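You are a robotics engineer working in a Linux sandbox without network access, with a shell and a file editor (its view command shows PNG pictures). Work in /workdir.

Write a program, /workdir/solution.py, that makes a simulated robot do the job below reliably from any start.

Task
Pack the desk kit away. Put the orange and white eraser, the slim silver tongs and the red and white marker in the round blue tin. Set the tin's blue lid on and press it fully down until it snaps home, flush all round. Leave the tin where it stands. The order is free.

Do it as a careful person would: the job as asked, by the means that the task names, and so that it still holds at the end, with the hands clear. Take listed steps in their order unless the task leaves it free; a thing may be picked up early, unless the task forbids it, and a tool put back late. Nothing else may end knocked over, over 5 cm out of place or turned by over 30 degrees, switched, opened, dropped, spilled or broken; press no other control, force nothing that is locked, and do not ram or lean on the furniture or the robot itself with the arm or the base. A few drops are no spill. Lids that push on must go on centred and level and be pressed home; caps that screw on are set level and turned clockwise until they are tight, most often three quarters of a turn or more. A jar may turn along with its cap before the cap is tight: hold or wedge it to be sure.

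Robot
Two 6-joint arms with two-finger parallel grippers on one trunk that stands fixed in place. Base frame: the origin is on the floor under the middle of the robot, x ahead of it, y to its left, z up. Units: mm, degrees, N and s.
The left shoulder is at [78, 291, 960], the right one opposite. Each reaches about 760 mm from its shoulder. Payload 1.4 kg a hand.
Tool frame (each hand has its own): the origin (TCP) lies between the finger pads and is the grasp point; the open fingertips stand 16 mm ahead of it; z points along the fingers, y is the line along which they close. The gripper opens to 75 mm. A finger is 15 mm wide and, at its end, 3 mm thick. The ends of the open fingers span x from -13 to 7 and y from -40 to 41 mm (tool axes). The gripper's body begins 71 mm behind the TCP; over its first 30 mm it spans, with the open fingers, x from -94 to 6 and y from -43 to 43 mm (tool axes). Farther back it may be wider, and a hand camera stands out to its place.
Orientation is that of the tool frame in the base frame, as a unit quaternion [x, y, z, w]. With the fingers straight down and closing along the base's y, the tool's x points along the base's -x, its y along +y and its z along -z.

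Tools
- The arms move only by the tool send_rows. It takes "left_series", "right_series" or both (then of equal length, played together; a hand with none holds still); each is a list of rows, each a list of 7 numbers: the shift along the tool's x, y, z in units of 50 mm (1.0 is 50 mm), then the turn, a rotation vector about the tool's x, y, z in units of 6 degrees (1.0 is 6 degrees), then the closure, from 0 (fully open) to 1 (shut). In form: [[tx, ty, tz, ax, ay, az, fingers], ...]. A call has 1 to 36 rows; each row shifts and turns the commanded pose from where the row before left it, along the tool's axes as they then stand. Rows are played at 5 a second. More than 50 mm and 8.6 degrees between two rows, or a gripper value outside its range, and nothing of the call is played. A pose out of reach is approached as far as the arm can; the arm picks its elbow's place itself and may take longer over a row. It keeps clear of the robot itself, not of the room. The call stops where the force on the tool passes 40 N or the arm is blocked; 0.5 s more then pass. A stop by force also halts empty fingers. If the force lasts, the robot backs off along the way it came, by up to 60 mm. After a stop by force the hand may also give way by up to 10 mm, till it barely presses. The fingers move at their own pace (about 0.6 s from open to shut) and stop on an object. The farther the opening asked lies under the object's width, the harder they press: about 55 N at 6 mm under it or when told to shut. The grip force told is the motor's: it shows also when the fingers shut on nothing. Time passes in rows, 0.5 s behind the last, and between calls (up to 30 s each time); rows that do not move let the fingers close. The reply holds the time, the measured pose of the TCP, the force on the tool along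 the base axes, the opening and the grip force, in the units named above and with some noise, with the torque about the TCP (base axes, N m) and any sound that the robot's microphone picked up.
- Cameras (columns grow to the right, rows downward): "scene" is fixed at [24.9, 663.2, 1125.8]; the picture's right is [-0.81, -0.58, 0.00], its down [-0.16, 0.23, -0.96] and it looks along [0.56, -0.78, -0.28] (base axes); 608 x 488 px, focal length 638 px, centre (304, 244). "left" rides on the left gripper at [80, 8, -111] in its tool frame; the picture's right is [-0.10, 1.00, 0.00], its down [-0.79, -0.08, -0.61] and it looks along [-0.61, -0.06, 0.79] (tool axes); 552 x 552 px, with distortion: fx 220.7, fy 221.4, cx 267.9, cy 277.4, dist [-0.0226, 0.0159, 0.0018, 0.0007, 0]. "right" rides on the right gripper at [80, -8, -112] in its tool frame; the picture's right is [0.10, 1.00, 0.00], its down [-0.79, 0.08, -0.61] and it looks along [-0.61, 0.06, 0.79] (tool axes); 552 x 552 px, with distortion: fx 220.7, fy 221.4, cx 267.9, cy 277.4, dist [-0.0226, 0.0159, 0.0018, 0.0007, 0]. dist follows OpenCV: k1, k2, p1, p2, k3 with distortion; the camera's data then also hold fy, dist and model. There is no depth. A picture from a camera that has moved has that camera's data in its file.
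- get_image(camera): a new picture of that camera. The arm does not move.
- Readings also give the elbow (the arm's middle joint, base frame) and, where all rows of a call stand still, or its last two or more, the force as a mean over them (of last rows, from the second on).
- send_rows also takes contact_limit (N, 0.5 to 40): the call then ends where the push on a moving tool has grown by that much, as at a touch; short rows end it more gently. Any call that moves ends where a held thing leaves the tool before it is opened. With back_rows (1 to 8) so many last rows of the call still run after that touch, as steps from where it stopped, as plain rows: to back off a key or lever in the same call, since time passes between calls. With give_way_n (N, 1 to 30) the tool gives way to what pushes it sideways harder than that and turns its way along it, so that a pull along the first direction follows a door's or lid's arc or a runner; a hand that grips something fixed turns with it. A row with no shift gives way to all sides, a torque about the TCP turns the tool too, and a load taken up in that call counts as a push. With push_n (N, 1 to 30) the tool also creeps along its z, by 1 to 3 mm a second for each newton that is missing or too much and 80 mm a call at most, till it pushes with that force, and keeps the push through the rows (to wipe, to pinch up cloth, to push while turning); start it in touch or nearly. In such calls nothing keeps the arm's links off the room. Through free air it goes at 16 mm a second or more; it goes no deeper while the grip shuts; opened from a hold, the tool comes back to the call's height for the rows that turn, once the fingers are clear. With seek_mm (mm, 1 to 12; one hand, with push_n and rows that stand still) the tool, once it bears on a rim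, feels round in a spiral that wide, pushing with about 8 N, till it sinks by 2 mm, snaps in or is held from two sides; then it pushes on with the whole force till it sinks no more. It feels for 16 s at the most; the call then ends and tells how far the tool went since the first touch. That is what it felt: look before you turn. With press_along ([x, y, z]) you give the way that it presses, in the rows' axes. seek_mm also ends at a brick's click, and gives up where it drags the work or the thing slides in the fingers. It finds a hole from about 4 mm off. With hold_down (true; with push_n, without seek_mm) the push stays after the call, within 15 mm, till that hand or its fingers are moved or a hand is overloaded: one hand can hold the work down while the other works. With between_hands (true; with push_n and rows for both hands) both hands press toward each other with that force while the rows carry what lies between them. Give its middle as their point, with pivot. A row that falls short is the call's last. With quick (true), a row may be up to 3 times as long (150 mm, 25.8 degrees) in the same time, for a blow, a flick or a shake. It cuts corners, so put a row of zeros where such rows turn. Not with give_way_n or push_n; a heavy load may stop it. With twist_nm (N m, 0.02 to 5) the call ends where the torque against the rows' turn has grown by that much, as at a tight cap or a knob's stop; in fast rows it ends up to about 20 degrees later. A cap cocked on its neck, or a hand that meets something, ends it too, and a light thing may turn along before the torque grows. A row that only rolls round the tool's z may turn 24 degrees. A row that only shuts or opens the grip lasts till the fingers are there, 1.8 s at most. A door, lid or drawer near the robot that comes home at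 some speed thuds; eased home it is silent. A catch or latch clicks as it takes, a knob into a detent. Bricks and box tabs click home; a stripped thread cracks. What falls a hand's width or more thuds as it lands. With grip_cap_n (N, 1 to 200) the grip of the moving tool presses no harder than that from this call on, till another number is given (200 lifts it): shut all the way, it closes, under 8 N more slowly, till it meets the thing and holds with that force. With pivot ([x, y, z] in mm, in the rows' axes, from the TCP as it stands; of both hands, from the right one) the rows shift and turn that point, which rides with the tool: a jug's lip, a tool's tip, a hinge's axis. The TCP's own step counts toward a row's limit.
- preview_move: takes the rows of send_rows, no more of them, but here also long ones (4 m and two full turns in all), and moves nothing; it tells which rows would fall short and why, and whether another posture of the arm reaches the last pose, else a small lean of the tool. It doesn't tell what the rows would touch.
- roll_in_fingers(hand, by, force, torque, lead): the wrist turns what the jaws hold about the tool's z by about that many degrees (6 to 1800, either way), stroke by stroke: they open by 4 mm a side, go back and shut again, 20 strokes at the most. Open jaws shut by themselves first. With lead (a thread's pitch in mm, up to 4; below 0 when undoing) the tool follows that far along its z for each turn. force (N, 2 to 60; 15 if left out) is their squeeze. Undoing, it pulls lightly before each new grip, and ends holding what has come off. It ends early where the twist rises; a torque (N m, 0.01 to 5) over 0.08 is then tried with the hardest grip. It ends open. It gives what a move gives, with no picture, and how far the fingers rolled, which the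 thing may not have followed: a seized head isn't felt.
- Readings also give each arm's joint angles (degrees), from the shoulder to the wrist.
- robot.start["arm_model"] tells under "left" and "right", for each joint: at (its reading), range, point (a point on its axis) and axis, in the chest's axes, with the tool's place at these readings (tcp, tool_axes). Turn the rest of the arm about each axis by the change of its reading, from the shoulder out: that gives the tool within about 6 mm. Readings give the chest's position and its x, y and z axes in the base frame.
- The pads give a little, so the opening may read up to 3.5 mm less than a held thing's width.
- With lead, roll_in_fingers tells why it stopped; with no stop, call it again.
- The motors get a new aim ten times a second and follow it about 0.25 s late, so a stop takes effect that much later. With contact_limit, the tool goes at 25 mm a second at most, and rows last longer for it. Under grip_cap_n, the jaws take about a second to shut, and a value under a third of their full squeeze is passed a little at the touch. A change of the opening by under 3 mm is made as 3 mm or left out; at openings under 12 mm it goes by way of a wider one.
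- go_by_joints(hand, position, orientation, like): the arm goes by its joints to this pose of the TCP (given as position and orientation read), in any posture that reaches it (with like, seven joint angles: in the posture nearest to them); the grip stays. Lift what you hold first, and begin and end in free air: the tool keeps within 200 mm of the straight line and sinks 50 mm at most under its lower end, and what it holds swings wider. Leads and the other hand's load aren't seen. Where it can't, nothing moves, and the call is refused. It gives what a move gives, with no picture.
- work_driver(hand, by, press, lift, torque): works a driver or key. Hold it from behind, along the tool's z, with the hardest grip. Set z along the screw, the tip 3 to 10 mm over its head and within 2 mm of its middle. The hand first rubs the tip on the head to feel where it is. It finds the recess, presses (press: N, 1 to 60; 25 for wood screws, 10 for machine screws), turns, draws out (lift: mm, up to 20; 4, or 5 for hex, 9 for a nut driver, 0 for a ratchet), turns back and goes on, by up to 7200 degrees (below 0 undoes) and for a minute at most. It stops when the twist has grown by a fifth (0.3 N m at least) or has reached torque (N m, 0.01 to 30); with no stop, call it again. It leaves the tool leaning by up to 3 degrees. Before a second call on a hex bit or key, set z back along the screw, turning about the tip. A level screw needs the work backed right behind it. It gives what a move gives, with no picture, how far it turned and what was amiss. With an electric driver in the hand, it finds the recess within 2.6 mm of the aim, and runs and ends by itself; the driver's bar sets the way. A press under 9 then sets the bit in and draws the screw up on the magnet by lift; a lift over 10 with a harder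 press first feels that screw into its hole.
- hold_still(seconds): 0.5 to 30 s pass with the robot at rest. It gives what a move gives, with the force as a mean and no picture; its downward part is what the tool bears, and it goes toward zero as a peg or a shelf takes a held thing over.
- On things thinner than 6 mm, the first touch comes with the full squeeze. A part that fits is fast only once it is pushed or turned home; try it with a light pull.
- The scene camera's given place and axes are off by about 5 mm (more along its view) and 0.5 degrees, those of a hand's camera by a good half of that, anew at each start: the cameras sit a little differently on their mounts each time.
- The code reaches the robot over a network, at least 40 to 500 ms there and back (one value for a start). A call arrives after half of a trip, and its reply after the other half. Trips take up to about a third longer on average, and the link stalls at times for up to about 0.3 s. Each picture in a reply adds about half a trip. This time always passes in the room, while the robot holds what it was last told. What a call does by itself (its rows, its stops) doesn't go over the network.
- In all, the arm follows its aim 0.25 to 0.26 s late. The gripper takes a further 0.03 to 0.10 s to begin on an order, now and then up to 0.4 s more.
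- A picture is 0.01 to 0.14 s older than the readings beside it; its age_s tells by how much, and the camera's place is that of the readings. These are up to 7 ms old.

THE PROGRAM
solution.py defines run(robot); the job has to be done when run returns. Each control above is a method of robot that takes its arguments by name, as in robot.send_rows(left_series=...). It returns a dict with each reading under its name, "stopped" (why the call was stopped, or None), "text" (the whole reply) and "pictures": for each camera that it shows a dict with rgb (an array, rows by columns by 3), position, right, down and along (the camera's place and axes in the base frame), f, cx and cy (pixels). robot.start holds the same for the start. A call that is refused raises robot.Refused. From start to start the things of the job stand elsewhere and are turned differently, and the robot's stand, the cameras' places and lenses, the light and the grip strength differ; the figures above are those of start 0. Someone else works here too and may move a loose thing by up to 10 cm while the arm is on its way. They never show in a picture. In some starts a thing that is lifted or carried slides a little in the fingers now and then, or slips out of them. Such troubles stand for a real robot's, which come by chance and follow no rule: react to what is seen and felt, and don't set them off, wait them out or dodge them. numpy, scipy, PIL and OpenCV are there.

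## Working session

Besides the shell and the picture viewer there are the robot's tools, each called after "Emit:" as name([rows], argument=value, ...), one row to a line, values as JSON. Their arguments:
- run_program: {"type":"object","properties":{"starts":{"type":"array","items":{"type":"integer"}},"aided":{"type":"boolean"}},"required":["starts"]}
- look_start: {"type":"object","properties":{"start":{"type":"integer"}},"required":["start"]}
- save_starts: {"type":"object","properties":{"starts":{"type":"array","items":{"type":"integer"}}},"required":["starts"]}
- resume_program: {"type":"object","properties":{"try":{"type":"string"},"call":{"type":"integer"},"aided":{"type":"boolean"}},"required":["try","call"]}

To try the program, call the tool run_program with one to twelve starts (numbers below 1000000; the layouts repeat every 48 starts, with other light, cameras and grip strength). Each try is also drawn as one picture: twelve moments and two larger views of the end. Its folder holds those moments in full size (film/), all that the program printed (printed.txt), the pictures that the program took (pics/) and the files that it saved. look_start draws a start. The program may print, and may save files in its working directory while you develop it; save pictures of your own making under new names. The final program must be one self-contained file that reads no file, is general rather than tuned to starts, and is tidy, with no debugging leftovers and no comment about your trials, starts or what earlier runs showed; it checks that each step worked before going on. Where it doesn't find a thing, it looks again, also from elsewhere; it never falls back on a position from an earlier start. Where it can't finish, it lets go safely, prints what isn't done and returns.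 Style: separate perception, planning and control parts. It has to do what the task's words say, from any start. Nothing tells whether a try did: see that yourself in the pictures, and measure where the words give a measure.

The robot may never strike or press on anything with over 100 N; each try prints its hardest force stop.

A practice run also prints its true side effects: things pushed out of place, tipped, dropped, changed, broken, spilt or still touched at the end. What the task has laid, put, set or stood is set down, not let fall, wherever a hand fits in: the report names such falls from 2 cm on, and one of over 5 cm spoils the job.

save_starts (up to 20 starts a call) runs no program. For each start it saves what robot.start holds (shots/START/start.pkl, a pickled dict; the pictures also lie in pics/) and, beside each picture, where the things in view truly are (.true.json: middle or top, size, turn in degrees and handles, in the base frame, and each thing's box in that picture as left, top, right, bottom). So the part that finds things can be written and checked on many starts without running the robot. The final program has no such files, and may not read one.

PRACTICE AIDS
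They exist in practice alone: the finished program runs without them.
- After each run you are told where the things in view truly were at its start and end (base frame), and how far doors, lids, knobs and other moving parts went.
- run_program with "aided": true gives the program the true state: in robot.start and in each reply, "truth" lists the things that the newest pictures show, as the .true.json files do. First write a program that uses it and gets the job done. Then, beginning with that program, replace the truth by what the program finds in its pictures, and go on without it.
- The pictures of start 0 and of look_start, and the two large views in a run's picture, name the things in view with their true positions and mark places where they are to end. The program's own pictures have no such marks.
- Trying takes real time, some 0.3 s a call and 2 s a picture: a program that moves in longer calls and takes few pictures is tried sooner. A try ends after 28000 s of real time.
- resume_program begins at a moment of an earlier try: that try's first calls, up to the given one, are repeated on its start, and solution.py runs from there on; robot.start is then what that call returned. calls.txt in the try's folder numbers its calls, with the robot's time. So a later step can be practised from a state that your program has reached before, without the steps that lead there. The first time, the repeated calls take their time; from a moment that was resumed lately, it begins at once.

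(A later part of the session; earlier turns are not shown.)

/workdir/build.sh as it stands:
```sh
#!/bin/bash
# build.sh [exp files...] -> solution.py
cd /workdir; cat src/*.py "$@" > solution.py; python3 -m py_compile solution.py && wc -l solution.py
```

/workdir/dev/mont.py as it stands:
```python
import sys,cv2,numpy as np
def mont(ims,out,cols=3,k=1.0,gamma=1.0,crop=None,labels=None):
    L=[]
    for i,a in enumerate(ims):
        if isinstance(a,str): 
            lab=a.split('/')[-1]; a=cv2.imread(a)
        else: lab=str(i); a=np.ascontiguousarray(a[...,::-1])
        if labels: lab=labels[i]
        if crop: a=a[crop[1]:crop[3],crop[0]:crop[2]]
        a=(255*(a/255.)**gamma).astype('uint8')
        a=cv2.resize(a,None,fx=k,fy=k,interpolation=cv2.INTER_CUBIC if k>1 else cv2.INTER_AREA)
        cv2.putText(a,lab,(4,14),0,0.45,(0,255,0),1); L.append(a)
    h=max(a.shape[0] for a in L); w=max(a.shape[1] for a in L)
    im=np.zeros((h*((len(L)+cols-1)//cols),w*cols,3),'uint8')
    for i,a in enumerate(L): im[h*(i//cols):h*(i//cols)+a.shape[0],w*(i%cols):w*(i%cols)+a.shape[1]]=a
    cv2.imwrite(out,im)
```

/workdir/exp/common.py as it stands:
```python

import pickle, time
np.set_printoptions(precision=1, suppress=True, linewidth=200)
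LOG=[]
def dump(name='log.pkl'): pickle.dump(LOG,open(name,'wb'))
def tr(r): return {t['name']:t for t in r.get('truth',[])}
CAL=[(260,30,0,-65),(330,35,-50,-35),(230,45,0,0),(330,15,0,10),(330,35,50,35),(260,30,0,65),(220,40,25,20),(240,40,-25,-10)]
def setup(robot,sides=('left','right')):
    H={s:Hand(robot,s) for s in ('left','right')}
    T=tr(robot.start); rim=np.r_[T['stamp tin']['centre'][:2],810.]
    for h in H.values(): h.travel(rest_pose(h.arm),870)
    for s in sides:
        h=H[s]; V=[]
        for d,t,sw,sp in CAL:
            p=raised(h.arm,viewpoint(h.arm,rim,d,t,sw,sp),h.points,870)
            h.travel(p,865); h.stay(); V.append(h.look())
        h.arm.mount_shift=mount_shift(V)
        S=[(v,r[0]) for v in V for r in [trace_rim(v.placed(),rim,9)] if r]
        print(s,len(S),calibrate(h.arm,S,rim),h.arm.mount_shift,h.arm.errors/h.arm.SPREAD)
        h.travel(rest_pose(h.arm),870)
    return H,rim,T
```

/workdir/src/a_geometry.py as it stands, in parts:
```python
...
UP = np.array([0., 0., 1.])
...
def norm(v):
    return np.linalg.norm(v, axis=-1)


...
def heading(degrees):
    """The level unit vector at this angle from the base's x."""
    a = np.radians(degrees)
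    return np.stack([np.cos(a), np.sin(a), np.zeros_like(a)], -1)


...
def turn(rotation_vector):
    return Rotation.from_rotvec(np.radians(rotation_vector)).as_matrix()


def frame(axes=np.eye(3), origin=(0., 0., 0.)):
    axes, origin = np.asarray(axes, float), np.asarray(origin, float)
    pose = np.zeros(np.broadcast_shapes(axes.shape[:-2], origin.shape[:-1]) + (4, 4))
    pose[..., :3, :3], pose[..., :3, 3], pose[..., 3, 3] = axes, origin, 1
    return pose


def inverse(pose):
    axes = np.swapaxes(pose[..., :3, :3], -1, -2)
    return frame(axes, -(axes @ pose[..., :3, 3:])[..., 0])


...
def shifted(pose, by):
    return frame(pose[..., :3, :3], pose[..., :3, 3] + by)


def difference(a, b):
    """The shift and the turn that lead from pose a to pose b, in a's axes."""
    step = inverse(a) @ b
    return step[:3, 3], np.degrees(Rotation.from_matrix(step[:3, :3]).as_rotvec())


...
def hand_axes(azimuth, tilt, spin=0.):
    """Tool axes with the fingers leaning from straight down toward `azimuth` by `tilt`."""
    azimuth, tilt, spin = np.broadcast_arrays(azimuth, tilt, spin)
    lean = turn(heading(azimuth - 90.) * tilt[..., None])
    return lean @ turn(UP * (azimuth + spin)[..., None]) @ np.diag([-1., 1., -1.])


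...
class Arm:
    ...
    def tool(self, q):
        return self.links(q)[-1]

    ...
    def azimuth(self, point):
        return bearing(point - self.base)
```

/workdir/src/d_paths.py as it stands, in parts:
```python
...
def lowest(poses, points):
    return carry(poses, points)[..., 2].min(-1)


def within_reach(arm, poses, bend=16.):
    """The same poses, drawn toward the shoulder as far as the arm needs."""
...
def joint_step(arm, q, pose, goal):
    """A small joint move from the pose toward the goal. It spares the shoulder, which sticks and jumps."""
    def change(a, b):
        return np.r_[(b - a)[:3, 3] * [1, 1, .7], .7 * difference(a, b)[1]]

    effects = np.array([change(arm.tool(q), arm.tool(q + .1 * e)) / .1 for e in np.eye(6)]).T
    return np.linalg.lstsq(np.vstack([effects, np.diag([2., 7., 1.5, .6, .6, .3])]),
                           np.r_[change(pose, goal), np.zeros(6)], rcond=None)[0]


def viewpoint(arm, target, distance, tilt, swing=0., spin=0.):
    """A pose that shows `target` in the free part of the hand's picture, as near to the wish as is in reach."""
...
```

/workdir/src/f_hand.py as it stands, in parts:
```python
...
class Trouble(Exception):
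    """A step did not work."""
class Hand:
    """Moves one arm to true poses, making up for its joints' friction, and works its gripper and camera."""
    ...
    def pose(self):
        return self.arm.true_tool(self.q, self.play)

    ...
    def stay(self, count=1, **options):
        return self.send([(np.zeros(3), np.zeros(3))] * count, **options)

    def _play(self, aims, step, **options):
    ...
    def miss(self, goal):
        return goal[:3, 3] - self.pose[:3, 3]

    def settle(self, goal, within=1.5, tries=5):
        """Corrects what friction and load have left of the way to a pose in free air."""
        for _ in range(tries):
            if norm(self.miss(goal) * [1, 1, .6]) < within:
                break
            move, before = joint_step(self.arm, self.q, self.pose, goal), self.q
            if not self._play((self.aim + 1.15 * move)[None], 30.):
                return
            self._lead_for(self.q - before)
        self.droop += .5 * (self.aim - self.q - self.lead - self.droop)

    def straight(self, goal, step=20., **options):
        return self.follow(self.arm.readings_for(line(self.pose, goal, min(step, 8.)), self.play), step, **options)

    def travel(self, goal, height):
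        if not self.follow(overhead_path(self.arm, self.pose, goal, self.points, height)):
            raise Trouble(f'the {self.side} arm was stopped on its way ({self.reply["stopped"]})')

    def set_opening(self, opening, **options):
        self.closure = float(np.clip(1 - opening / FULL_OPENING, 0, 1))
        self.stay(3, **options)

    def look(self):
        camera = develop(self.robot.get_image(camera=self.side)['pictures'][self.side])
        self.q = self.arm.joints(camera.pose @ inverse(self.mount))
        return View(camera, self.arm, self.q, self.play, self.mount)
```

```bash
cd /workdir; sed -i 's/np.diag(\[2., 7., 1.5, .6, .6, .3\])/np.diag([2., 7., 2., .7, .6, .3])/' src/d_paths.py; cat >> exp/common.py <<'E'
def brief(h,tag,names=('lid','stamp tin')):
    r=h.reply; s=h.side; T=tr(r); txt=[l for l in r['text'].split('\n') if not l.startswith(('left','right','chest','time'))]
    print(tag,'t',r['time'],'tcp',h.pose[:3,3],'F',r.get(s+'_mean force',r[s+'_wrist_force']),'open',h.opening,'grip',r[s+'_finger_force'],txt)
def peek(robot,names,cam='scene'):
    r=robot.get_image(camera=cam); T=tr(r)
    print('    truth',[(n,T[n]['centre'],T[n].get('tilt'),T[n].get('yaw'),T[n].get('foot_top_z')) for n in names if n in T]); return T
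E
cat > exp/e5.py <<'E'
def run(robot):
    H,rim,T=setup(robot); h=H['right']; L=H['left']; a=h.arm
    knob=np.r_[T['lid']['centre'][:2],753.]; tilt=35.
    def at(k): 
        R=hand_axes(a.azimuth(k),tilt); return frame(R,k-R@[-2,0,7])
    L.travel(viewpoint(L.arm,rim-20*UP,230,55,20),840)
    h.set_opening(50); G=at(knob); h.travel(shifted(G,50*UP),850); h.settle(shifted(G,50*UP)); h.look()
    h.straight(shifted(G,8*UP),10); h.settle(shifted(G,8*UP)); h.look(); h.straight(shifted(G,-3*UP),5); brief(h,'down'); print('gap',lowest(h.pose,h.points)); h.look()
    h.set_opening(0); h.stay(2); brief(h,'grip'); h.look(); peek(robot,['lid'])
    held=inverse(h.pose)@frame(np.eye(3),knob)
    h.straight(shifted(G,125*UP),15); h.stay(3); brief(h,'lift'); peek(robot,['lid']); h.look()
    K=frame(turn(UP*(a.azimuth(rim)-a.azimuth(knob))),np.r_[rim[:2],810+28+25]); P=K@inverse(held)
    h.straight(shifted(P,10*UP),20); h.straight(P,10); h.settle(P); brief(h,'over'); print('expect knob',(h.pose@held)[:3,3],rim); peek(robot,['lid','stamp tin']); h.look(); L.look()
    for i in range(5):
        P=shifted(P,-8*UP); h.straight(P,5); h.stay(2); brief(h,'lower'); print('  miss',h.miss(P)); peek(robot,['lid','stamp tin'])
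    h.look(); L.look()
    down=h.pose[:3,:3].T@-UP
    for f in (10,18,26):
        h.stay(10,push_n=f,press_along=list(map(float,down))); brief(h,f'push {f}'); peek(robot,['lid','stamp tin']); L.look()
    h.set_opening(50); h.aim=h.q.copy(); h.straight(shifted(h.pose,70*UP)); peek(robot,['lid','stamp tin']); L.look(); h.look()
E
./build.sh exp/common.py exp/e5.py
```

```text
697 solution.py
```

Emit:
run_program(starts=[1], aided=true)

```text
start 1: the program ran to its end; ended at 166 s after 118 calls; force stops 1, the hardest at 40 N; side effects: none; picture: runs/012_start1/film.png
truly, at the start (base frame, mm): eraser middle [436.0, -134.0, 731.0], turned -95.0 degrees; stamp tin middle [570.0, -87.0, 767.0], turned 180.0 degrees; stamp tongs middle [433.0, 49.0, 726.0], turned -16.0 degrees; marker pen middle [628.0, 227.0, 734.0], turned -8.0 degrees; lid middle [520.0, -327.0, 742.0], turned 180.0 degrees; stamp tongs leg middle [430.0, 39.0, 731.0], turned to -0.0 degrees (shut 0.0, open 4.0); hole punch lever middle [590.0, -77.0, 787.0], turned to -0.0 degrees (shut 0.0, open 16.0); hole punch middle [590.0, -87.0, 748.0], turned 180.0 degrees
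truly, at the end (base frame, mm): eraser middle [436.0, -134.0, 731.0], turned -95.0 degrees; stamp tin middle [570.0, -87.0, 767.0], turned 180.0 degrees; stamp tongs middle [433.0, 49.0, 726.0], turned -16.0 degrees; marker pen middle [628.0, 227.0, 734.0], turned -8.0 degrees; lid middle [374.0, -329.0, 667.0], turned 152.0 degrees; hole punch lever middle [590.0, -77.0, 787.0], turned to -0.0 degrees (shut 0.0, open 16.0); hole punch middle [590.0, -87.0, 748.0], turned 180.0 degrees; stamp tongs leg middle [430.0, 39.0, 731.0], turned to -0.0 degrees (shut 0.0, open 4.0); rubber stamp middle [770.0, -287.0, 764.0], turned 180.0 degrees
truly, parts that move: stamp tongs leg turns from 0 (shut) to 4 (open) degrees: -0 at the start, -0 to -0 on the way, -0 at the end; hole punch lever turns from 0 (shut) to 16 (open) degrees: -0 at the start, -0 to -0 on the way, -0 at the end
], 0, -180.0, [725.0, 759.0])]
lift t 100.8 tcp [ 510.8 -326.   876.2] F [-0.01, 0.41, -3.66] open 19.7 grip 59.6 []
    truth [('lid', [512.0, -324.0, 856.0], 2, -180.0, [834.0, 877.0])]
over t 111.1 tcp [ 542.7 -170.   863.8] F [-1.7, -0.6, -1.0] open 19.7 grip 60.1 []
expect knob [ 544.5 -169.1  856.5] [570. -87. 810.]
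    truth [('lid', [545.0, -169.0, 844.0], 2, -163.0, [823.0, 865.0]), ('stamp tin', [570.0, -87.0, 767.0], 0, 180.0, [725.0, 810.0])]
lower t 118.3 tcp [ 419.8 -314.4  912.6] F [-0.35, 0.64, 0.35] open 19.7 grip 59.9 []
  miss [148.4 226.  -50.4]
    truth [('lid', [414.0, -317.0, 895.0], 29, 155.0, [812.0, 978.0]), ('stamp tin', [570.0, -87.0, 767.0], 0, 180.0, [725.0, 810.0])]
lower t 127.1 tcp [ 424.2 -306.1  883.9] F [3.74, 2.01, -1.89] open 19.7 grip 60.4 []
  miss [143.9 217.8 -29.7]
    truth [('lid', [419.0, -308.0, 865.0], 27, 164.0, [785.0, 945.0]), ('stamp tin', [570.0, -87.0, 767.0], 0, 180.0, [725.0, 810.0])]
lower t 135.1 tcp [ 396.7 -316.   907.3] F [3.4, 2.1, -0.73] open 19.7 grip 60.4 []
  miss [171.4 227.6 -61.1]
    truth [('lid', [391.0, -319.0, 890.0], 30, 159.0, [805.0, 974.0]), ('stamp tin', [570.0, -87.0, 767.0], 0, 180.0, [725.0, 810.0])]
lower t 144.1 tcp [ 402.5 -311.9  886.9] F [2.22, 1.69, -1.06] open 19.7 grip 60.0 []
  miss [165.6 223.6 -48.7]
    truth [('lid', [398.0, -314.0, 869.0], 27, 167.0, [790.0, 948.0]), ('stamp tin', [570.0, -87.0, 767.0], 0, 180.0, [725.0, 810.0])]
lower t 152.7 tcp [ 380.  -319.8  905.3] F [2.22, 1.43, -0.08] open 19.7 grip 59.9 []
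  miss [188.1 231.5 -75.1]
    truth [('lid', [375.0, -323.0, 888.0], 29, 164.0, [805.0, 970.0]), ('stamp tin', [570.0, -87.0, 767.0], 0, 180.0, [725.0, 810.0])]
push 10 t 156.1 tcp [ 381.7 -321.   868.2] F [0.16, 0.92, 1.83] open 19.7 grip 59.7 []
    truth [('lid', [377.0, -324.0, 851.0], 28, 164.0, [770.0, 932.0]), ('stamp tin', [570.0, -87.0, 767.0], 0, 180.0, [725.0, 810.0])]
push 18 t 159.2 tcp [ 385.1 -323.2  807.8] F [-0.22, 1.09, 2.18] open 19.7 grip 60.2 []
    truth [('lid', [381.0, -326.0, 790.0], 28, 164.0, [710.0, 871.0]), ('stamp tin', [570.0, -87.0, 767.0], 0, 180.0, [725.0, 810.0])]
push 26 t 162.3 tcp [ 387.9 -330.4  762.6] F [-2.56, -0.02, 9.26] open 18.0 grip 60.2 []
    truth [('lid', [387.0, -333.0, 741.0], 1, 173.0, [723.0, 759.0]), ('stamp tin', [570.0, -87.0, 767.0], 0, 180.0, [725.0, 810.0])]
    truth [('lid', [374.0, -329.0, 667.0], 74, 152.0, [550.0, 785.0]), ('stamp tin', [570.0, -87.0, 767.0], 0, 180.0, [725.0, 810.0])]
```

```bash
cd /workdir; head -12 runs/012_start1/printed.txt | cut -c1-250; ls runs/012_start1/pics/*.png | tail -32 | tr '\n' ' ' | sed 's#runs/012_start1/pics/##g'
```

```text
left 8 [0.3 0.2 0.3 0.2 0.3 0.4 0.5 0.2] [ 0.9 -1.7  0.8] [-0.4  0.3 -0.6  1.1 -0.6 -1.7  0.5 -0.1  0.1  0.5 -0.1 -0.   0.6  0.2  0.1  0.9  0.1 -0.1 -0.1  0.   0.2  0.1  0.3]
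right 8 [0.2 0.4 0.2 0.3 0.2 0.3 0.2 0.3] [-1.3 -0.2  1.3] [-0.4  0.4 -0.1  0.8 -0.9  0.5 -0.6  0.4  1.  -0.6 -0.1  0.   0.8 -0.5 -0.1 -1.4 -0.2 -0.9 -0.2 -0.1 -0.5  0.4  0.3]
down t 92.3 tcp [ 516.8 -325.8  760.4] F [-3.3, -0.2, 5.6] open 49.9 grip 0.1 []
gap 743.8573072427478
grip t 95.3 tcp [ 518.5 -327.7  760.3] F [-4.84, -0.05, 5.4] open 19.7 grip 59.6 []
    truth [('lid', [520.0, -326.0, 742.0], 0, -180.0, [725.0, 759.0])]
lift t 100.8 tcp [ 510.8 -326.   876.2] F [-0.01, 0.41, -3.66] open 19.7 grip 59.6 []
    truth [('lid', [512.0, -324.0, 856.0], 2, -180.0, [834.0, 877.0])]
over t 111.1 tcp [ 542.7 -170.   863.8] F [-1.7, -0.6, -1.0] open 19.7 grip 60.1 []
expect knob [ 544.5 -169.1  856.5] [570. -87. 810.]
    truth [('lid', [545.0, -169.0, 844.0], 2, -163.0, [823.0, 865.0]), ('stamp tin', [570.0, -87.0, 767.0], 0, 180.0, [725.0, 810.0])]
lower t 118.3 tcp [ 419.8 -314.4  912.6] F [-0.35, 0.64, 0.35] open 19.7 grip 59.9 []
042_right.png 046_right.png 049_right.png 053_right.png 056_right.png 060_right.png 069_right.png 076_right.png 078_right.png 081_right.png 082_scene.png 086_scene.png 087_right.png 096_scene.png 097_right.png 098_left.png 102_scene.png 107_scene.png 112_scene.png 117_scene.png 122_scene.png 123_right.png 124_left.png 126_scene.png 127_left.png 129_scene.png 130_left.png 132_scene.png 133_left.png 136_scene.png 137_left.png 138_right.png 
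```

View /workdir/runs/012_start1/film.png

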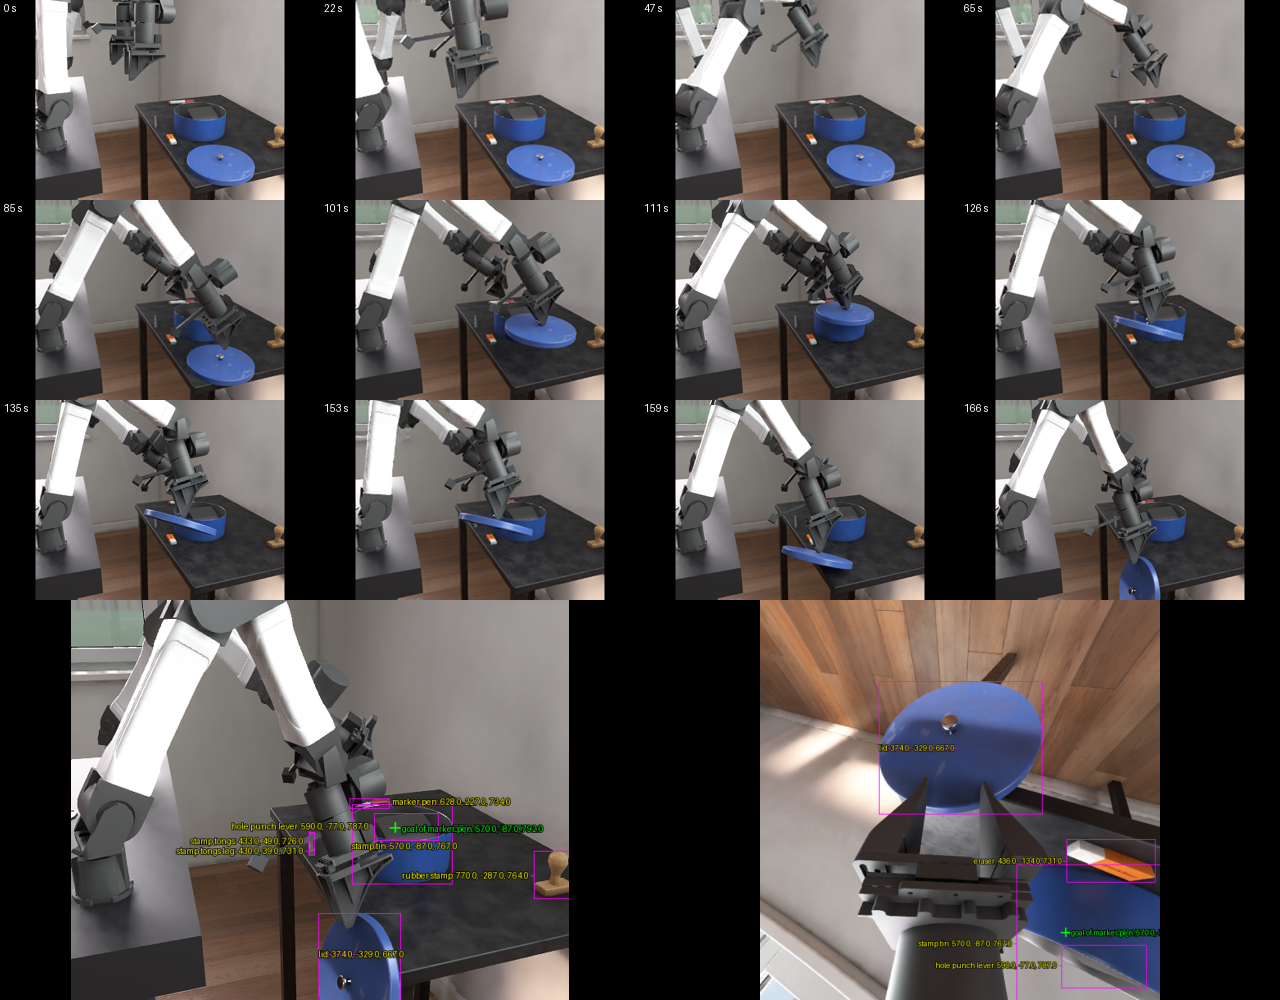

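```bash
cd /workdir; python3 - <<'E'
s=open('src/f_hand.py').read()
s=s.replace('''            if norm(self.miss(goal) * [1, 1, .6]) < within:
                break
''','''            miss = norm(self.miss(goal) * [1, 1, .6])
            if miss > 20:
                raise Trouble(f'the {self.side} hand did not get to its place')
            if miss < within:
                break
''').replace("within=1.5, tries=5","within=2., tries=4")
s=s.replace("self.droop += .5 * (self.aim - self.q - self.lead - self.droop)","self.droop += .5 * np.clip(self.aim - self.q - self.lead - self.droop, -1, 1)")
open('src/f_hand.py','w').write(s)
E
cat >> exp/common.py <<'E'
_note0=Hand._note
def _note(self,reply):
    _note0(self,reply)
    txt=[l for l in reply.get('text','').split('\n') if l and not l.startswith(('left','right','chest','time'))]
    if (txt or reply.get('stopped')) and reply['time']>0: print('   !!',self.side,reply['time'],reply['stopped'],[t[:230] for t in txt])
Hand._note=_note
E
cd dev; python3 -c "
from mont import *
mont(['../runs/012_start1/pics/%s.png'%n for n in ('069_right','076_right','078_right','081_right','097_right','098_left')],'z.png',3,1.0,.8,(0,0,552,400))"
```

```text
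(no output)
```

View /workdir/dev/z.png

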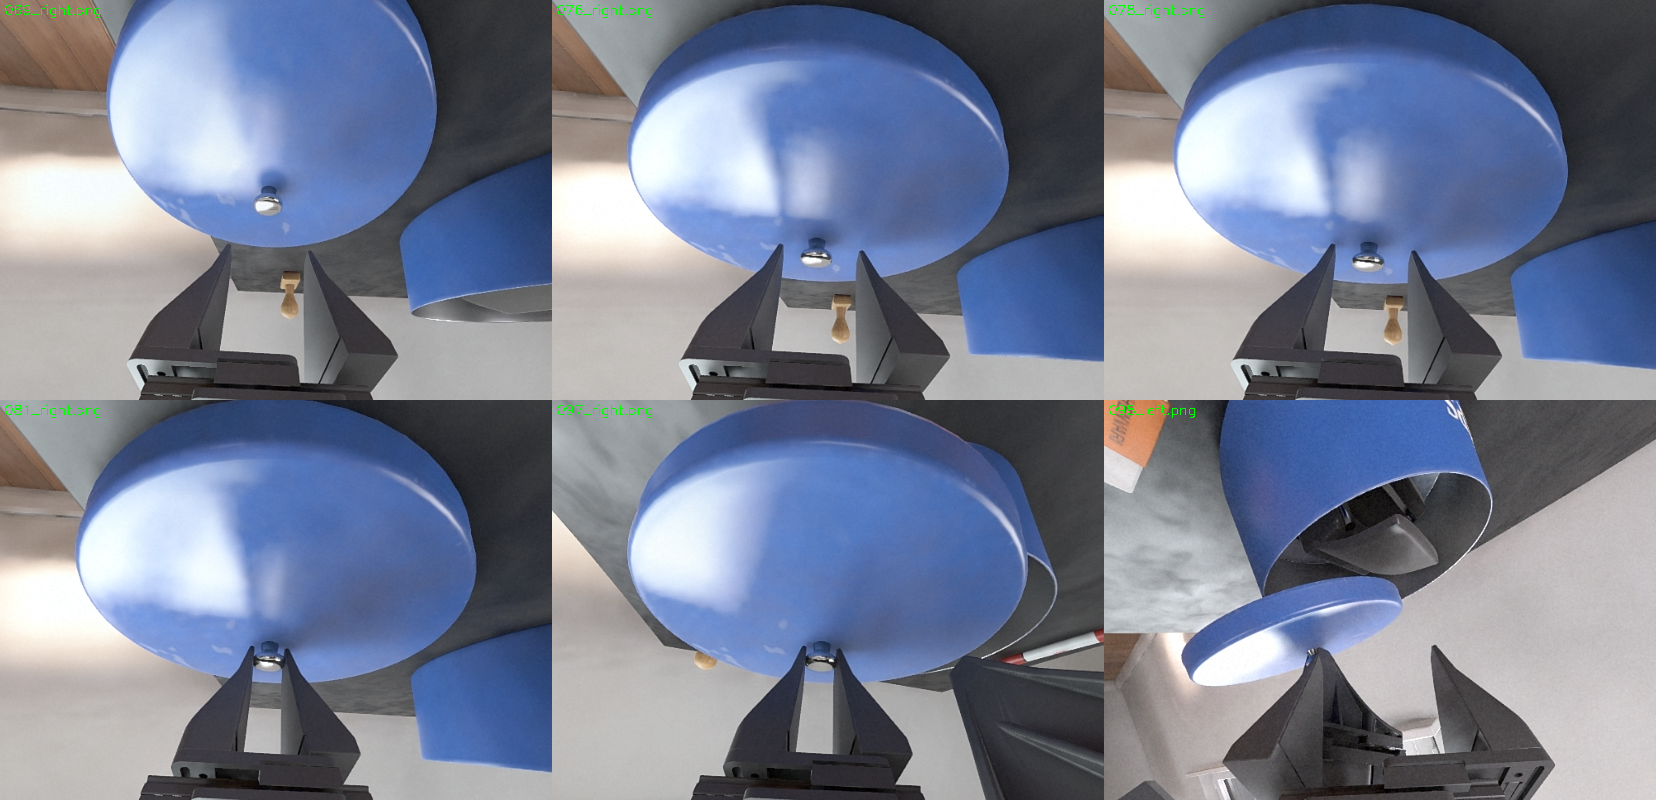

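```bash
cd /workdir; sed -i 's/viewpoint(L.arm,rim-20\*UP,230,55,20),840/viewpoint(L.arm,rim-10*UP,370,72,0),850/' exp/e5.py; ./build.sh exp/common.py exp/e5.py
```

```text
706 solution.py
```

Emit:
run_program(starts=[1], aided=true)

```text
start 1: the program ran to its end; ended at 130 s after 108 calls; force stops 0; side effects: none; picture: runs/013_start1/film.png
truly, at the start (base frame, mm): eraser middle [436.0, -134.0, 731.0], turned -95.0 degrees; stamp tin middle [570.0, -87.0, 767.0], turned 180.0 degrees; stamp tongs middle [433.0, 49.0, 726.0], turned -16.0 degrees; marker pen middle [628.0, 227.0, 734.0], turned -8.0 degrees; lid middle [520.0, -327.0, 742.0], turned 180.0 degrees; stamp tongs leg middle [430.0, 39.0, 731.0], turned to -0.0 degrees (shut 0.0, open 4.0); hole punch lever middle [590.0, -77.0, 787.0], turned to -0.0 degrees (shut 0.0, open 16.0); hole punch middle [590.0, -87.0, 748.0], turned 180.0 degrees
truly, at the end (base frame, mm): eraser middle [436.0, -134.0, 731.0], turned -95.0 degrees; stamp tin middle [573.0, -86.0, 767.0], turned 180.0 degrees; stamp tongs middle [433.0, 49.0, 726.0], turned -16.0 degrees; marker pen middle [628.0, 227.0, 734.0], turned -8.0 degrees; lid middle [578.0, -84.0, 821.0], turned -153.0 degrees; hole punch lever middle [593.0, -76.0, 787.0], turned to -0.0 degrees (shut 0.0, open 16.0); stamp tongs leg middle [430.0, 39.0, 731.0], turned to -0.0 degrees (shut 0.0, open 4.0); rubber stamp middle [770.0, -287.0, 764.0], turned 180.0 degrees
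truly, parts that move: stamp tongs leg turns from 0 (shut) to 4 (open) degrees: -0 at the start, -0 to -0 on the way, -0 at the end; hole punch lever turns from 0 (shut) to 16 (open) degrees: -0 at the start, -0 to -0 on the way, -0 at the end
60.2 []
    truth [('lid', [520.0, -326.0, 742.0], 0, -180.0, [725.0, 759.0])]
lift t 94.8 tcp [ 511.2 -325.1  874.4] F [-0.32, -0.14, -3.68] open 19.7 grip 60.2 []
    truth [('lid', [513.0, -324.0, 854.0], 2, -180.0, [833.0, 875.0])]
over t 103.5 tcp [569.1 -87.8 870.6] F [-4.2, -2.5, -1.3] open 19.7 grip 60.2 []
expect knob [571.1 -85.6 863.9] [570. -87. 810.]
    truth [('lid', [573.0, -88.0, 850.0], 1, -154.0, [831.0, 869.0]), ('stamp tin', [570.0, -87.0, 767.0], 0, 180.0, [725.0, 810.0])]
lower t 106.3 tcp [564.  -89.3 855.8] F [0.89, 0.54, 0.13] open 19.7 grip 60.2 []
  miss [4.  0.1 5.8]
    truth [('lid', [569.0, -89.0, 836.0], 1, -154.0, [816.0, 855.0]), ('stamp tin', [570.0, -87.0, 767.0], 0, 180.0, [725.0, 810.0])]
lower t 108.4 tcp [563.7 -89.7 849.5] F [-1.49, -0.33, 0.34] open 19.7 grip 59.8 []
  miss [4.4 0.5 4.1]
    truth [('lid', [568.0, -90.0, 830.0], 1, -154.0, [810.0, 849.0]), ('stamp tin', [570.0, -87.0, 767.0], 0, 180.0, [725.0, 810.0])]
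lower t 110.8 tcp [566.4 -89.3 846.3] F [-1.7, -0.58, 1.44] open 19.7 grip 59.5 []
  miss [ 1.6  0.1 -0.6]
    truth [('lid', [571.0, -88.0, 827.0], 1, -154.0, [809.0, 845.0]), ('stamp tin', [570.0, -87.0, 767.0], 0, 180.0, [725.0, 810.0])]
lower t 113.1 tcp [568.  -87.7 845.6] F [-0.34, 0.09, 3.44] open 19.7 grip 60.3 []
  miss [-0.  -1.6 -8. ]
    truth [('lid', [573.0, -86.0, 827.0], 0, -154.0, [810.0, 844.0]), ('stamp tin', [570.0, -87.0, 767.0], 0, 180.0, [725.0, 810.0])]
lower t 115.5 tcp [570.5 -87.2 844.1] F [-1.18, -0.09, 5.38] open 19.7 grip 60.2 []
  miss [ -2.5  -2.  -14.5]
    truth [('lid', [575.0, -86.0, 826.0], 1, -154.0, [807.0, 845.0]), ('stamp tin', [570.0, -87.0, 767.0], 0, 180.0, [725.0, 810.0])]
push 10 t 118.9 tcp [573.2 -85.4 838.2] F [-2.33, -0.17, 8.96] open 19.7 grip 60.5 []
    truth [('lid', [577.0, -84.0, 821.0], 6, -153.0, [794.0, 848.0]), ('stamp tin', [570.0, -87.0, 767.0], 0, 180.0, [725.0, 810.0])]
push 18 t 122.0 tcp [573.5 -85.  836.8] F [-5.93, -1.27, 15.69] open 19.7 grip 60.6 []
    truth [('lid', [577.0, -84.0, 821.0], 6, -153.0, [794.0, 848.0]), ('stamp tin', [570.0, -87.0, 767.0], 0, 180.0, [725.0, 810.0])]
push 26 t 125.2 tcp [576.1 -84.2 835. ] F [-10.87, -3.17, 22.46] open 19.9 grip 60.3 []
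    truth [('lid', [580.0, -83.0, 821.0], 6, -153.0, [794.0, 848.0]), ('stamp tin', [573.0, -86.0, 767.0], 0, 180.0, [725.0, 810.0])]
    truth [('lid', [578.0, -84.0, 821.0], 5, -153.0, [794.0, 848.0]), ('stamp tin', [573.0, -86.0, 767.0], 0, 180.0, [725.0, 810.0])]
```

```bash
cd /workdir; cat >> exp/common.py <<'E'
def jac(a,q):
    P=a.tool(q); return np.array([np.r_[(a.tool(q+.01*e)-P)[:3,3]/1000,P[:3,:3]@np.radians(difference(P,a.tool(q+.01*e))[1])]/np.radians(.01) for e in np.eye(6)]).T
def torques(h):
    r=h.reply; s=h.side; return -jac(h.arm,h.q).T@np.r_[r.get(s+'_mean force',r[s+'_wrist_force']),r[s+'_torque']]
def grab_lid(robot,h,T,tilt=35.):
    a=h.arm; knob=np.r_[T['lid']['centre'][:2],753.]
    R=hand_axes(a.azimuth(knob),tilt); G=frame(R,knob-R@[-2,0,7])
    h.set_opening(50); h.travel(shifted(G,40*UP),850); h.straight(shifted(G,10*UP),10); h.settle(shifted(G,10*UP)); h.straight(shifted(G,-3*UP),5)
    h.set_opening(0); h.stay(2); held=inverse(h.pose)@frame(np.eye(3),knob-28*UP)
    h.straight(within_reach(a,shifted(G,125*UP)),15); return held,knob
E
cat > exp/e6.py <<'E'
def run(robot):
    H,rim,T=setup(robot,('right',)); h=H['right']; L=H['left']; a=h.arm
    held,knob=grab_lid(robot,h,T)
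    Y=turn(UP*(a.azimuth(rim)-a.azimuth(knob))); out=heading(a.azimuth(rim)); side=np.cross(UP,out)
    def lid(off,dz,lean): return frame(turn(-side*lean)@Y,rim+off*out+dz*UP)@inverse(held)
    h.straight(lid(-7,35,0),20); P=lid(-7,12,4); h.straight(P,10); h.settle(P); brief(h,'over'); peek(robot,['lid','stamp tin'])
    for args in ((-7,4,4),(-7,-4,4),(-3,-5,4),(1,-5,4),(4,-5,4),(4,-8,2),(3,-12,0),(2,-18,0)):
        P=lid(*args); h.straight(P,4); h.stay(2); brief(h,str(args)); print('  miss',h.miss(P)); peek(robot,['lid','stamp tin'])
    h.look()
    K=np.array([140,140,140,40,40,15.])
    for f in (5,10,15,20,25,30):
        aim=h.q+h.droop+np.degrees(jac(a,h.q).T@[0,0,-f,0,0,0]/K)
        h._play(aim[None],10); h.stay(3); brief(h,f'push {f}'); print('   lag',(h.aim-h.q).round(2).tolist(),'tau',torques(h).round(2).tolist()); peek(robot,['lid','stamp tin'])
    h.look(); h.straight(h.pose); h.set_opening(50); h.straight(shifted(h.pose,70*UP)); peek(robot,['lid','stamp tin']); h.look()
E
./build.sh exp/common.py exp/e6.py
```

```text
710 solution.py
```

Emit:
run_program(starts=[1], aided=true)

```text
start 1: the program ran to its end; ended at 99 s after 89 calls; force stops 0; side effects: none; picture: runs/014_start1/film.png
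truly, at the start (base frame, mm): eraser middle [436.0, -134.0, 731.0], turned -95.0 degrees; stamp tin middle [570.0, -87.0, 767.0], turned 180.0 degrees; stamp tongs middle [433.0, 49.0, 726.0], turned -16.0 degrees; marker pen middle [628.0, 227.0, 734.0], turned -8.0 degrees; lid middle [520.0, -327.0, 742.0], turned 180.0 degrees; stamp tongs leg middle [430.0, 39.0, 731.0], turned to -0.0 degrees (shut 0.0, open 4.0); hole punch lever middle [590.0, -77.0, 787.0], turned to -0.0 degrees (shut 0.0, open 16.0); hole punch middle [590.0, -87.0, 748.0], turned 180.0 degrees
truly, at the end (base frame, mm): eraser middle [436.0, -134.0, 731.0], turned -95.0 degrees; stamp tin middle [571.0, -87.0, 767.0], turned 180.0 degrees; stamp tongs middle [433.0, 49.0, 726.0], turned -16.0 degrees; marker pen middle [628.0, 227.0, 734.0], turned -8.0 degrees; lid middle [571.0, -87.0, 813.0], turned -154.0 degrees; hole punch lever middle [591.0, -77.0, 787.0], turned to -0.0 degrees (shut 0.0, open 16.0); hole punch middle [591.0, -87.0, 748.0], turned 180.0 degrees; stamp tongs leg middle [430.0, 39.0, 731.0], turned to -0.0 degrees (shut 0.0, open 4.0); rubber stamp middle [770.0, -287.0, 764.0], turned 180.0 degrees
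truly, parts that move: stamp tongs leg turns from 0 (shut) to 4 (open) degrees: -0 at the start, -0 to -0 on the way, -0 at the end; hole punch lever turns from 0 (shut) to 16 (open) degrees: -0 at the start, -0 to -0 on the way, -0 at the end
 0) t 77.0 tcp [565.5 -89.1 834.2] F [-7.83, -2.88, 0.68] open 19.7 grip 60.2 []
  miss [ 4.1  0.9 -1.2]
    truth [('lid', [571.0, -87.0, 815.0], 1, -154.0, [796.0, 833.0]), ('stamp tin', [570.0, -87.0, 767.0], 0, 180.0, [725.0, 810.0])]
(2, -18, 0) t 79.3 tcp [565.6 -88.9 833.2] F [-2.8, -1.42, 4.02] open 19.7 grip 60.0 []
  miss [ 3.   0.3 -6.3]
    truth [('lid', [571.0, -87.0, 814.0], 1, -154.0, [796.0, 832.0]), ('stamp tin', [570.0, -87.0, 767.0], 0, 180.0, [725.0, 810.0])]
   !! right 80.7 None ['heard: snap']
push 5 t 81.9 tcp [564.  -88.6 832.4] F [-0.17, 0.19, 2.13] open 19.7 grip 59.9 []
   lag [0.04, 0.5, 0.6, -0.28, 0.14, -0.06] tau [-0.13, 1.12, 0.71, 0.21, 0.04, -0.02]
    truth [('lid', [570.0, -87.0, 813.0], 0, -154.0, [795.0, 830.0]), ('stamp tin', [570.0, -87.0, 767.0], 0, 180.0, [725.0, 810.0])]
push 10 t 84.2 tcp [563.8 -88.5 831.5] F [-5.21, -2.37, 4.34] open 19.7 grip 60.0 []
   lag [0.08, 1.69, 0.88, 1.15, 0.01, -0.13] tau [0.06, 1.73, -0.15, -0.65, -0.05, 0.01]
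    truth [('lid', [570.0, -87.0, 813.0], 0, -154.0, [796.0, 830.0]), ('stamp tin', [570.0, -87.0, 767.0], 0, 180.0, [725.0, 810.0])]
push 15 t 86.6 tcp [563.3 -88.1 830.5] F [-0.51, -0.14, 8.91] open 19.7 grip 59.9 []
   lag [-0.05, 2.66, 1.85, 1.6, -0.3, -0.17] tau [-0.05, 4.62, 2.87, 0.82, -0.04, 0.03]
    truth [('lid', [570.0, -87.0, 813.0], 0, -154.0, [796.0, 830.0]), ('stamp tin', [570.0, -87.0, 767.0], 0, 180.0, [725.0, 810.0])]
push 20 t 88.9 tcp [562.7 -87.6 829.5] F [-3.93, -1.71, 11.12] open 19.7 grip 60.1 []
   lag [-0.01, 3.81, 2.41, 2.5, -0.21, -0.13] tau [-0.02, 5.26, 2.39, 0.18, -0.03, 0.02]
    truth [('lid', [570.0, -87.0, 813.0], 0, -154.0, [796.0, 830.0]), ('stamp tin', [570.0, -87.0, 767.0], 0, 180.0, [725.0, 810.0])]
push 25 t 91.3 tcp [562.4 -87.3 828.6] F [-3.65, -1.87, 14.01] open 19.7 grip 60.1 []
   lag [0.07, 4.86, 3.16, 3.27, -0.05, 0.03] tau [0.09, 6.81, 3.43, 0.52, -0.07, 0.07]
    truth [('lid', [570.0, -87.0, 813.0], 0, -154.0, [796.0, 830.0]), ('stamp tin', [570.0, -87.0, 767.0], 0, 180.0, [725.0, 810.0])]
push 30 t 93.6 tcp [562.2 -86.9 827.7] F [-5.24, -2.49, 17.26] open 19.7 grip 59.7 []
   lag [0.06, 5.92, 3.91, 4.01, -0.11, -0.07] tau [0.11, 8.23, 3.93, 0.42, -0.09, 0.01]
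    truth [('lid', [570.0, -87.0, 813.0], 0, -154.0, [796.0, 830.0]), ('stamp tin', [570.0, -87.0, 767.0], 0, 180.0, [725.0, 810.0])]
    truth [('lid', [571.0, -87.0, 813.0], 0, -154.0, [796.0, 830.0]), ('stamp tin', [571.0, -87.0, 767.0], 0, 180.0, [725.0, 810.0])]
```

```bash
cd /workdir; cat $(ls -d runs/* | tail -1)/printed.txt | head -30 | sed "s/'stamp tin'/tin/; s/, 0, 180.0, \[725.0, 810.0\]//" | cut -c1-200
```

```text
right 8 [0.3 0.3 0.2 0.2 0.3 0.3 0.4 0.6] [-1.3 -0.2  1.3] [-0.4  0.1 -0.   0.9 -0.8  0.6 -0.6  0.4  1.5 -0.8 -0.1 -0.1  0.8 -0.5 -0.2 -1.3 -0.3 -1.3 -0.1  0.  -0.3  0.4  0.3]
over t 60.7 tcp [557.6 -93.  853.5] F [3.3, 0.4, -3.6] open 19.7 grip 59.8 []
    truth [('lid', [565.0, -91.0, 833.0], 4, -154.0, [809.0, 857.0]), (tin, [570.0, -87.0, 767.0])]
(-7, 4, 4) t 63.1 tcp [556.9 -93.5 848.6] F [-3.75, -1.94, -0.43] open 19.7 grip 60.2 []
  miss [1.2 0.5 0. ]
    truth [('lid', [564.0, -91.0, 829.0], 4, -154.0, [805.0, 854.0]), (tin, [570.0, -87.0, 767.0])]
(-7, -4, 4) t 65.7 tcp [558.1 -92.  842.3] F [-0.51, -0.43, 1.31] open 19.7 grip 59.8 []
  miss [-0.  -1.  -1.7]
    truth [('lid', [565.0, -90.0, 823.0], 4, -154.0, [799.0, 848.0]), (tin, [570.0, -87.0, 767.0])]
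(-3, -5, 4) t 68.0 tcp [561.3 -90.5 838.9] F [-4.87, -2.16, -0.81] open 19.7 grip 60.4 []
  miss [ 0.5 -0.9  0.7]
    truth [('lid', [568.0, -88.0, 820.0], 4, -153.0, [795.0, 845.0]), (tin, [570.0, -87.0, 767.0])]
(1, -5, 4) t 70.2 tcp [562.4 -90.1 837.9] F [-6.1, -2.89, -0.12] open 19.7 grip 59.8 []
  miss [3.1 0.1 1.7]
    truth [('lid', [570.0, -88.0, 819.0], 4, -154.0, [794.0, 843.0]), (tin, [570.0, -87.0, 767.0])]
(4, -5, 4) t 72.3 tcp [563.2 -90.2 837.5] F [-6.09, -2.27, -0.07] open 19.7 grip 60.7 []
  miss [5.  1.4 2.1]
    truth [('lid', [570.0, -88.0, 818.0], 3, -154.0, [795.0, 841.0]), (tin, [570.0, -87.0, 767.0])]
(4, -8, 2) t 74.6 tcp [564.5 -89.7 834.8] F [-6.65, -2.38, 0.01] open 19.7 grip 59.9 []
  miss [4.9 1.4 2. ]
    truth [('lid', [571.0, -87.0, 815.0], 1, -154.0, [796.0, 834.0]), (tin, [570.0, -87.0, 767.0])]
(3, -12, 0) t 77.0 tcp [565.5 -89.1 834.2] F [-7.83, -2.88, 0.68] open 19.7 grip 60.2 []
  miss [ 4.1  0.9 -1.2]
    truth [('lid', [571.0, -87.0, 815.0], 1, -154.0, [796.0, 833.0]), (tin, [570.0, -87.0, 767.0])]
(2, -18, 0) t 79.3 tcp [565.6 -88.9 833.2] F [-2.8, -1.42, 4.02] open 19.7 grip 60.0 []
  miss [ 3.   0.3 -6.3]
    truth [('lid', [571.0, -87.0, 814.0], 1, -154.0, [796.0, 832.0]), (tin, [570.0, -87.0, 767.0])]
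   !! right 80.7 None ['heard: snap']
push 5 t 81.9 tcp [564.  -88.6 832.4] F [-0.17, 0.19, 2.13] open 19.7 grip 59.9 []
   lag [0.04, 0.5, 0.6, -0.28, 0.14, -0.06] tau [-0.13, 1.12, 0.71, 0.21, 0.04, -0.02]
```

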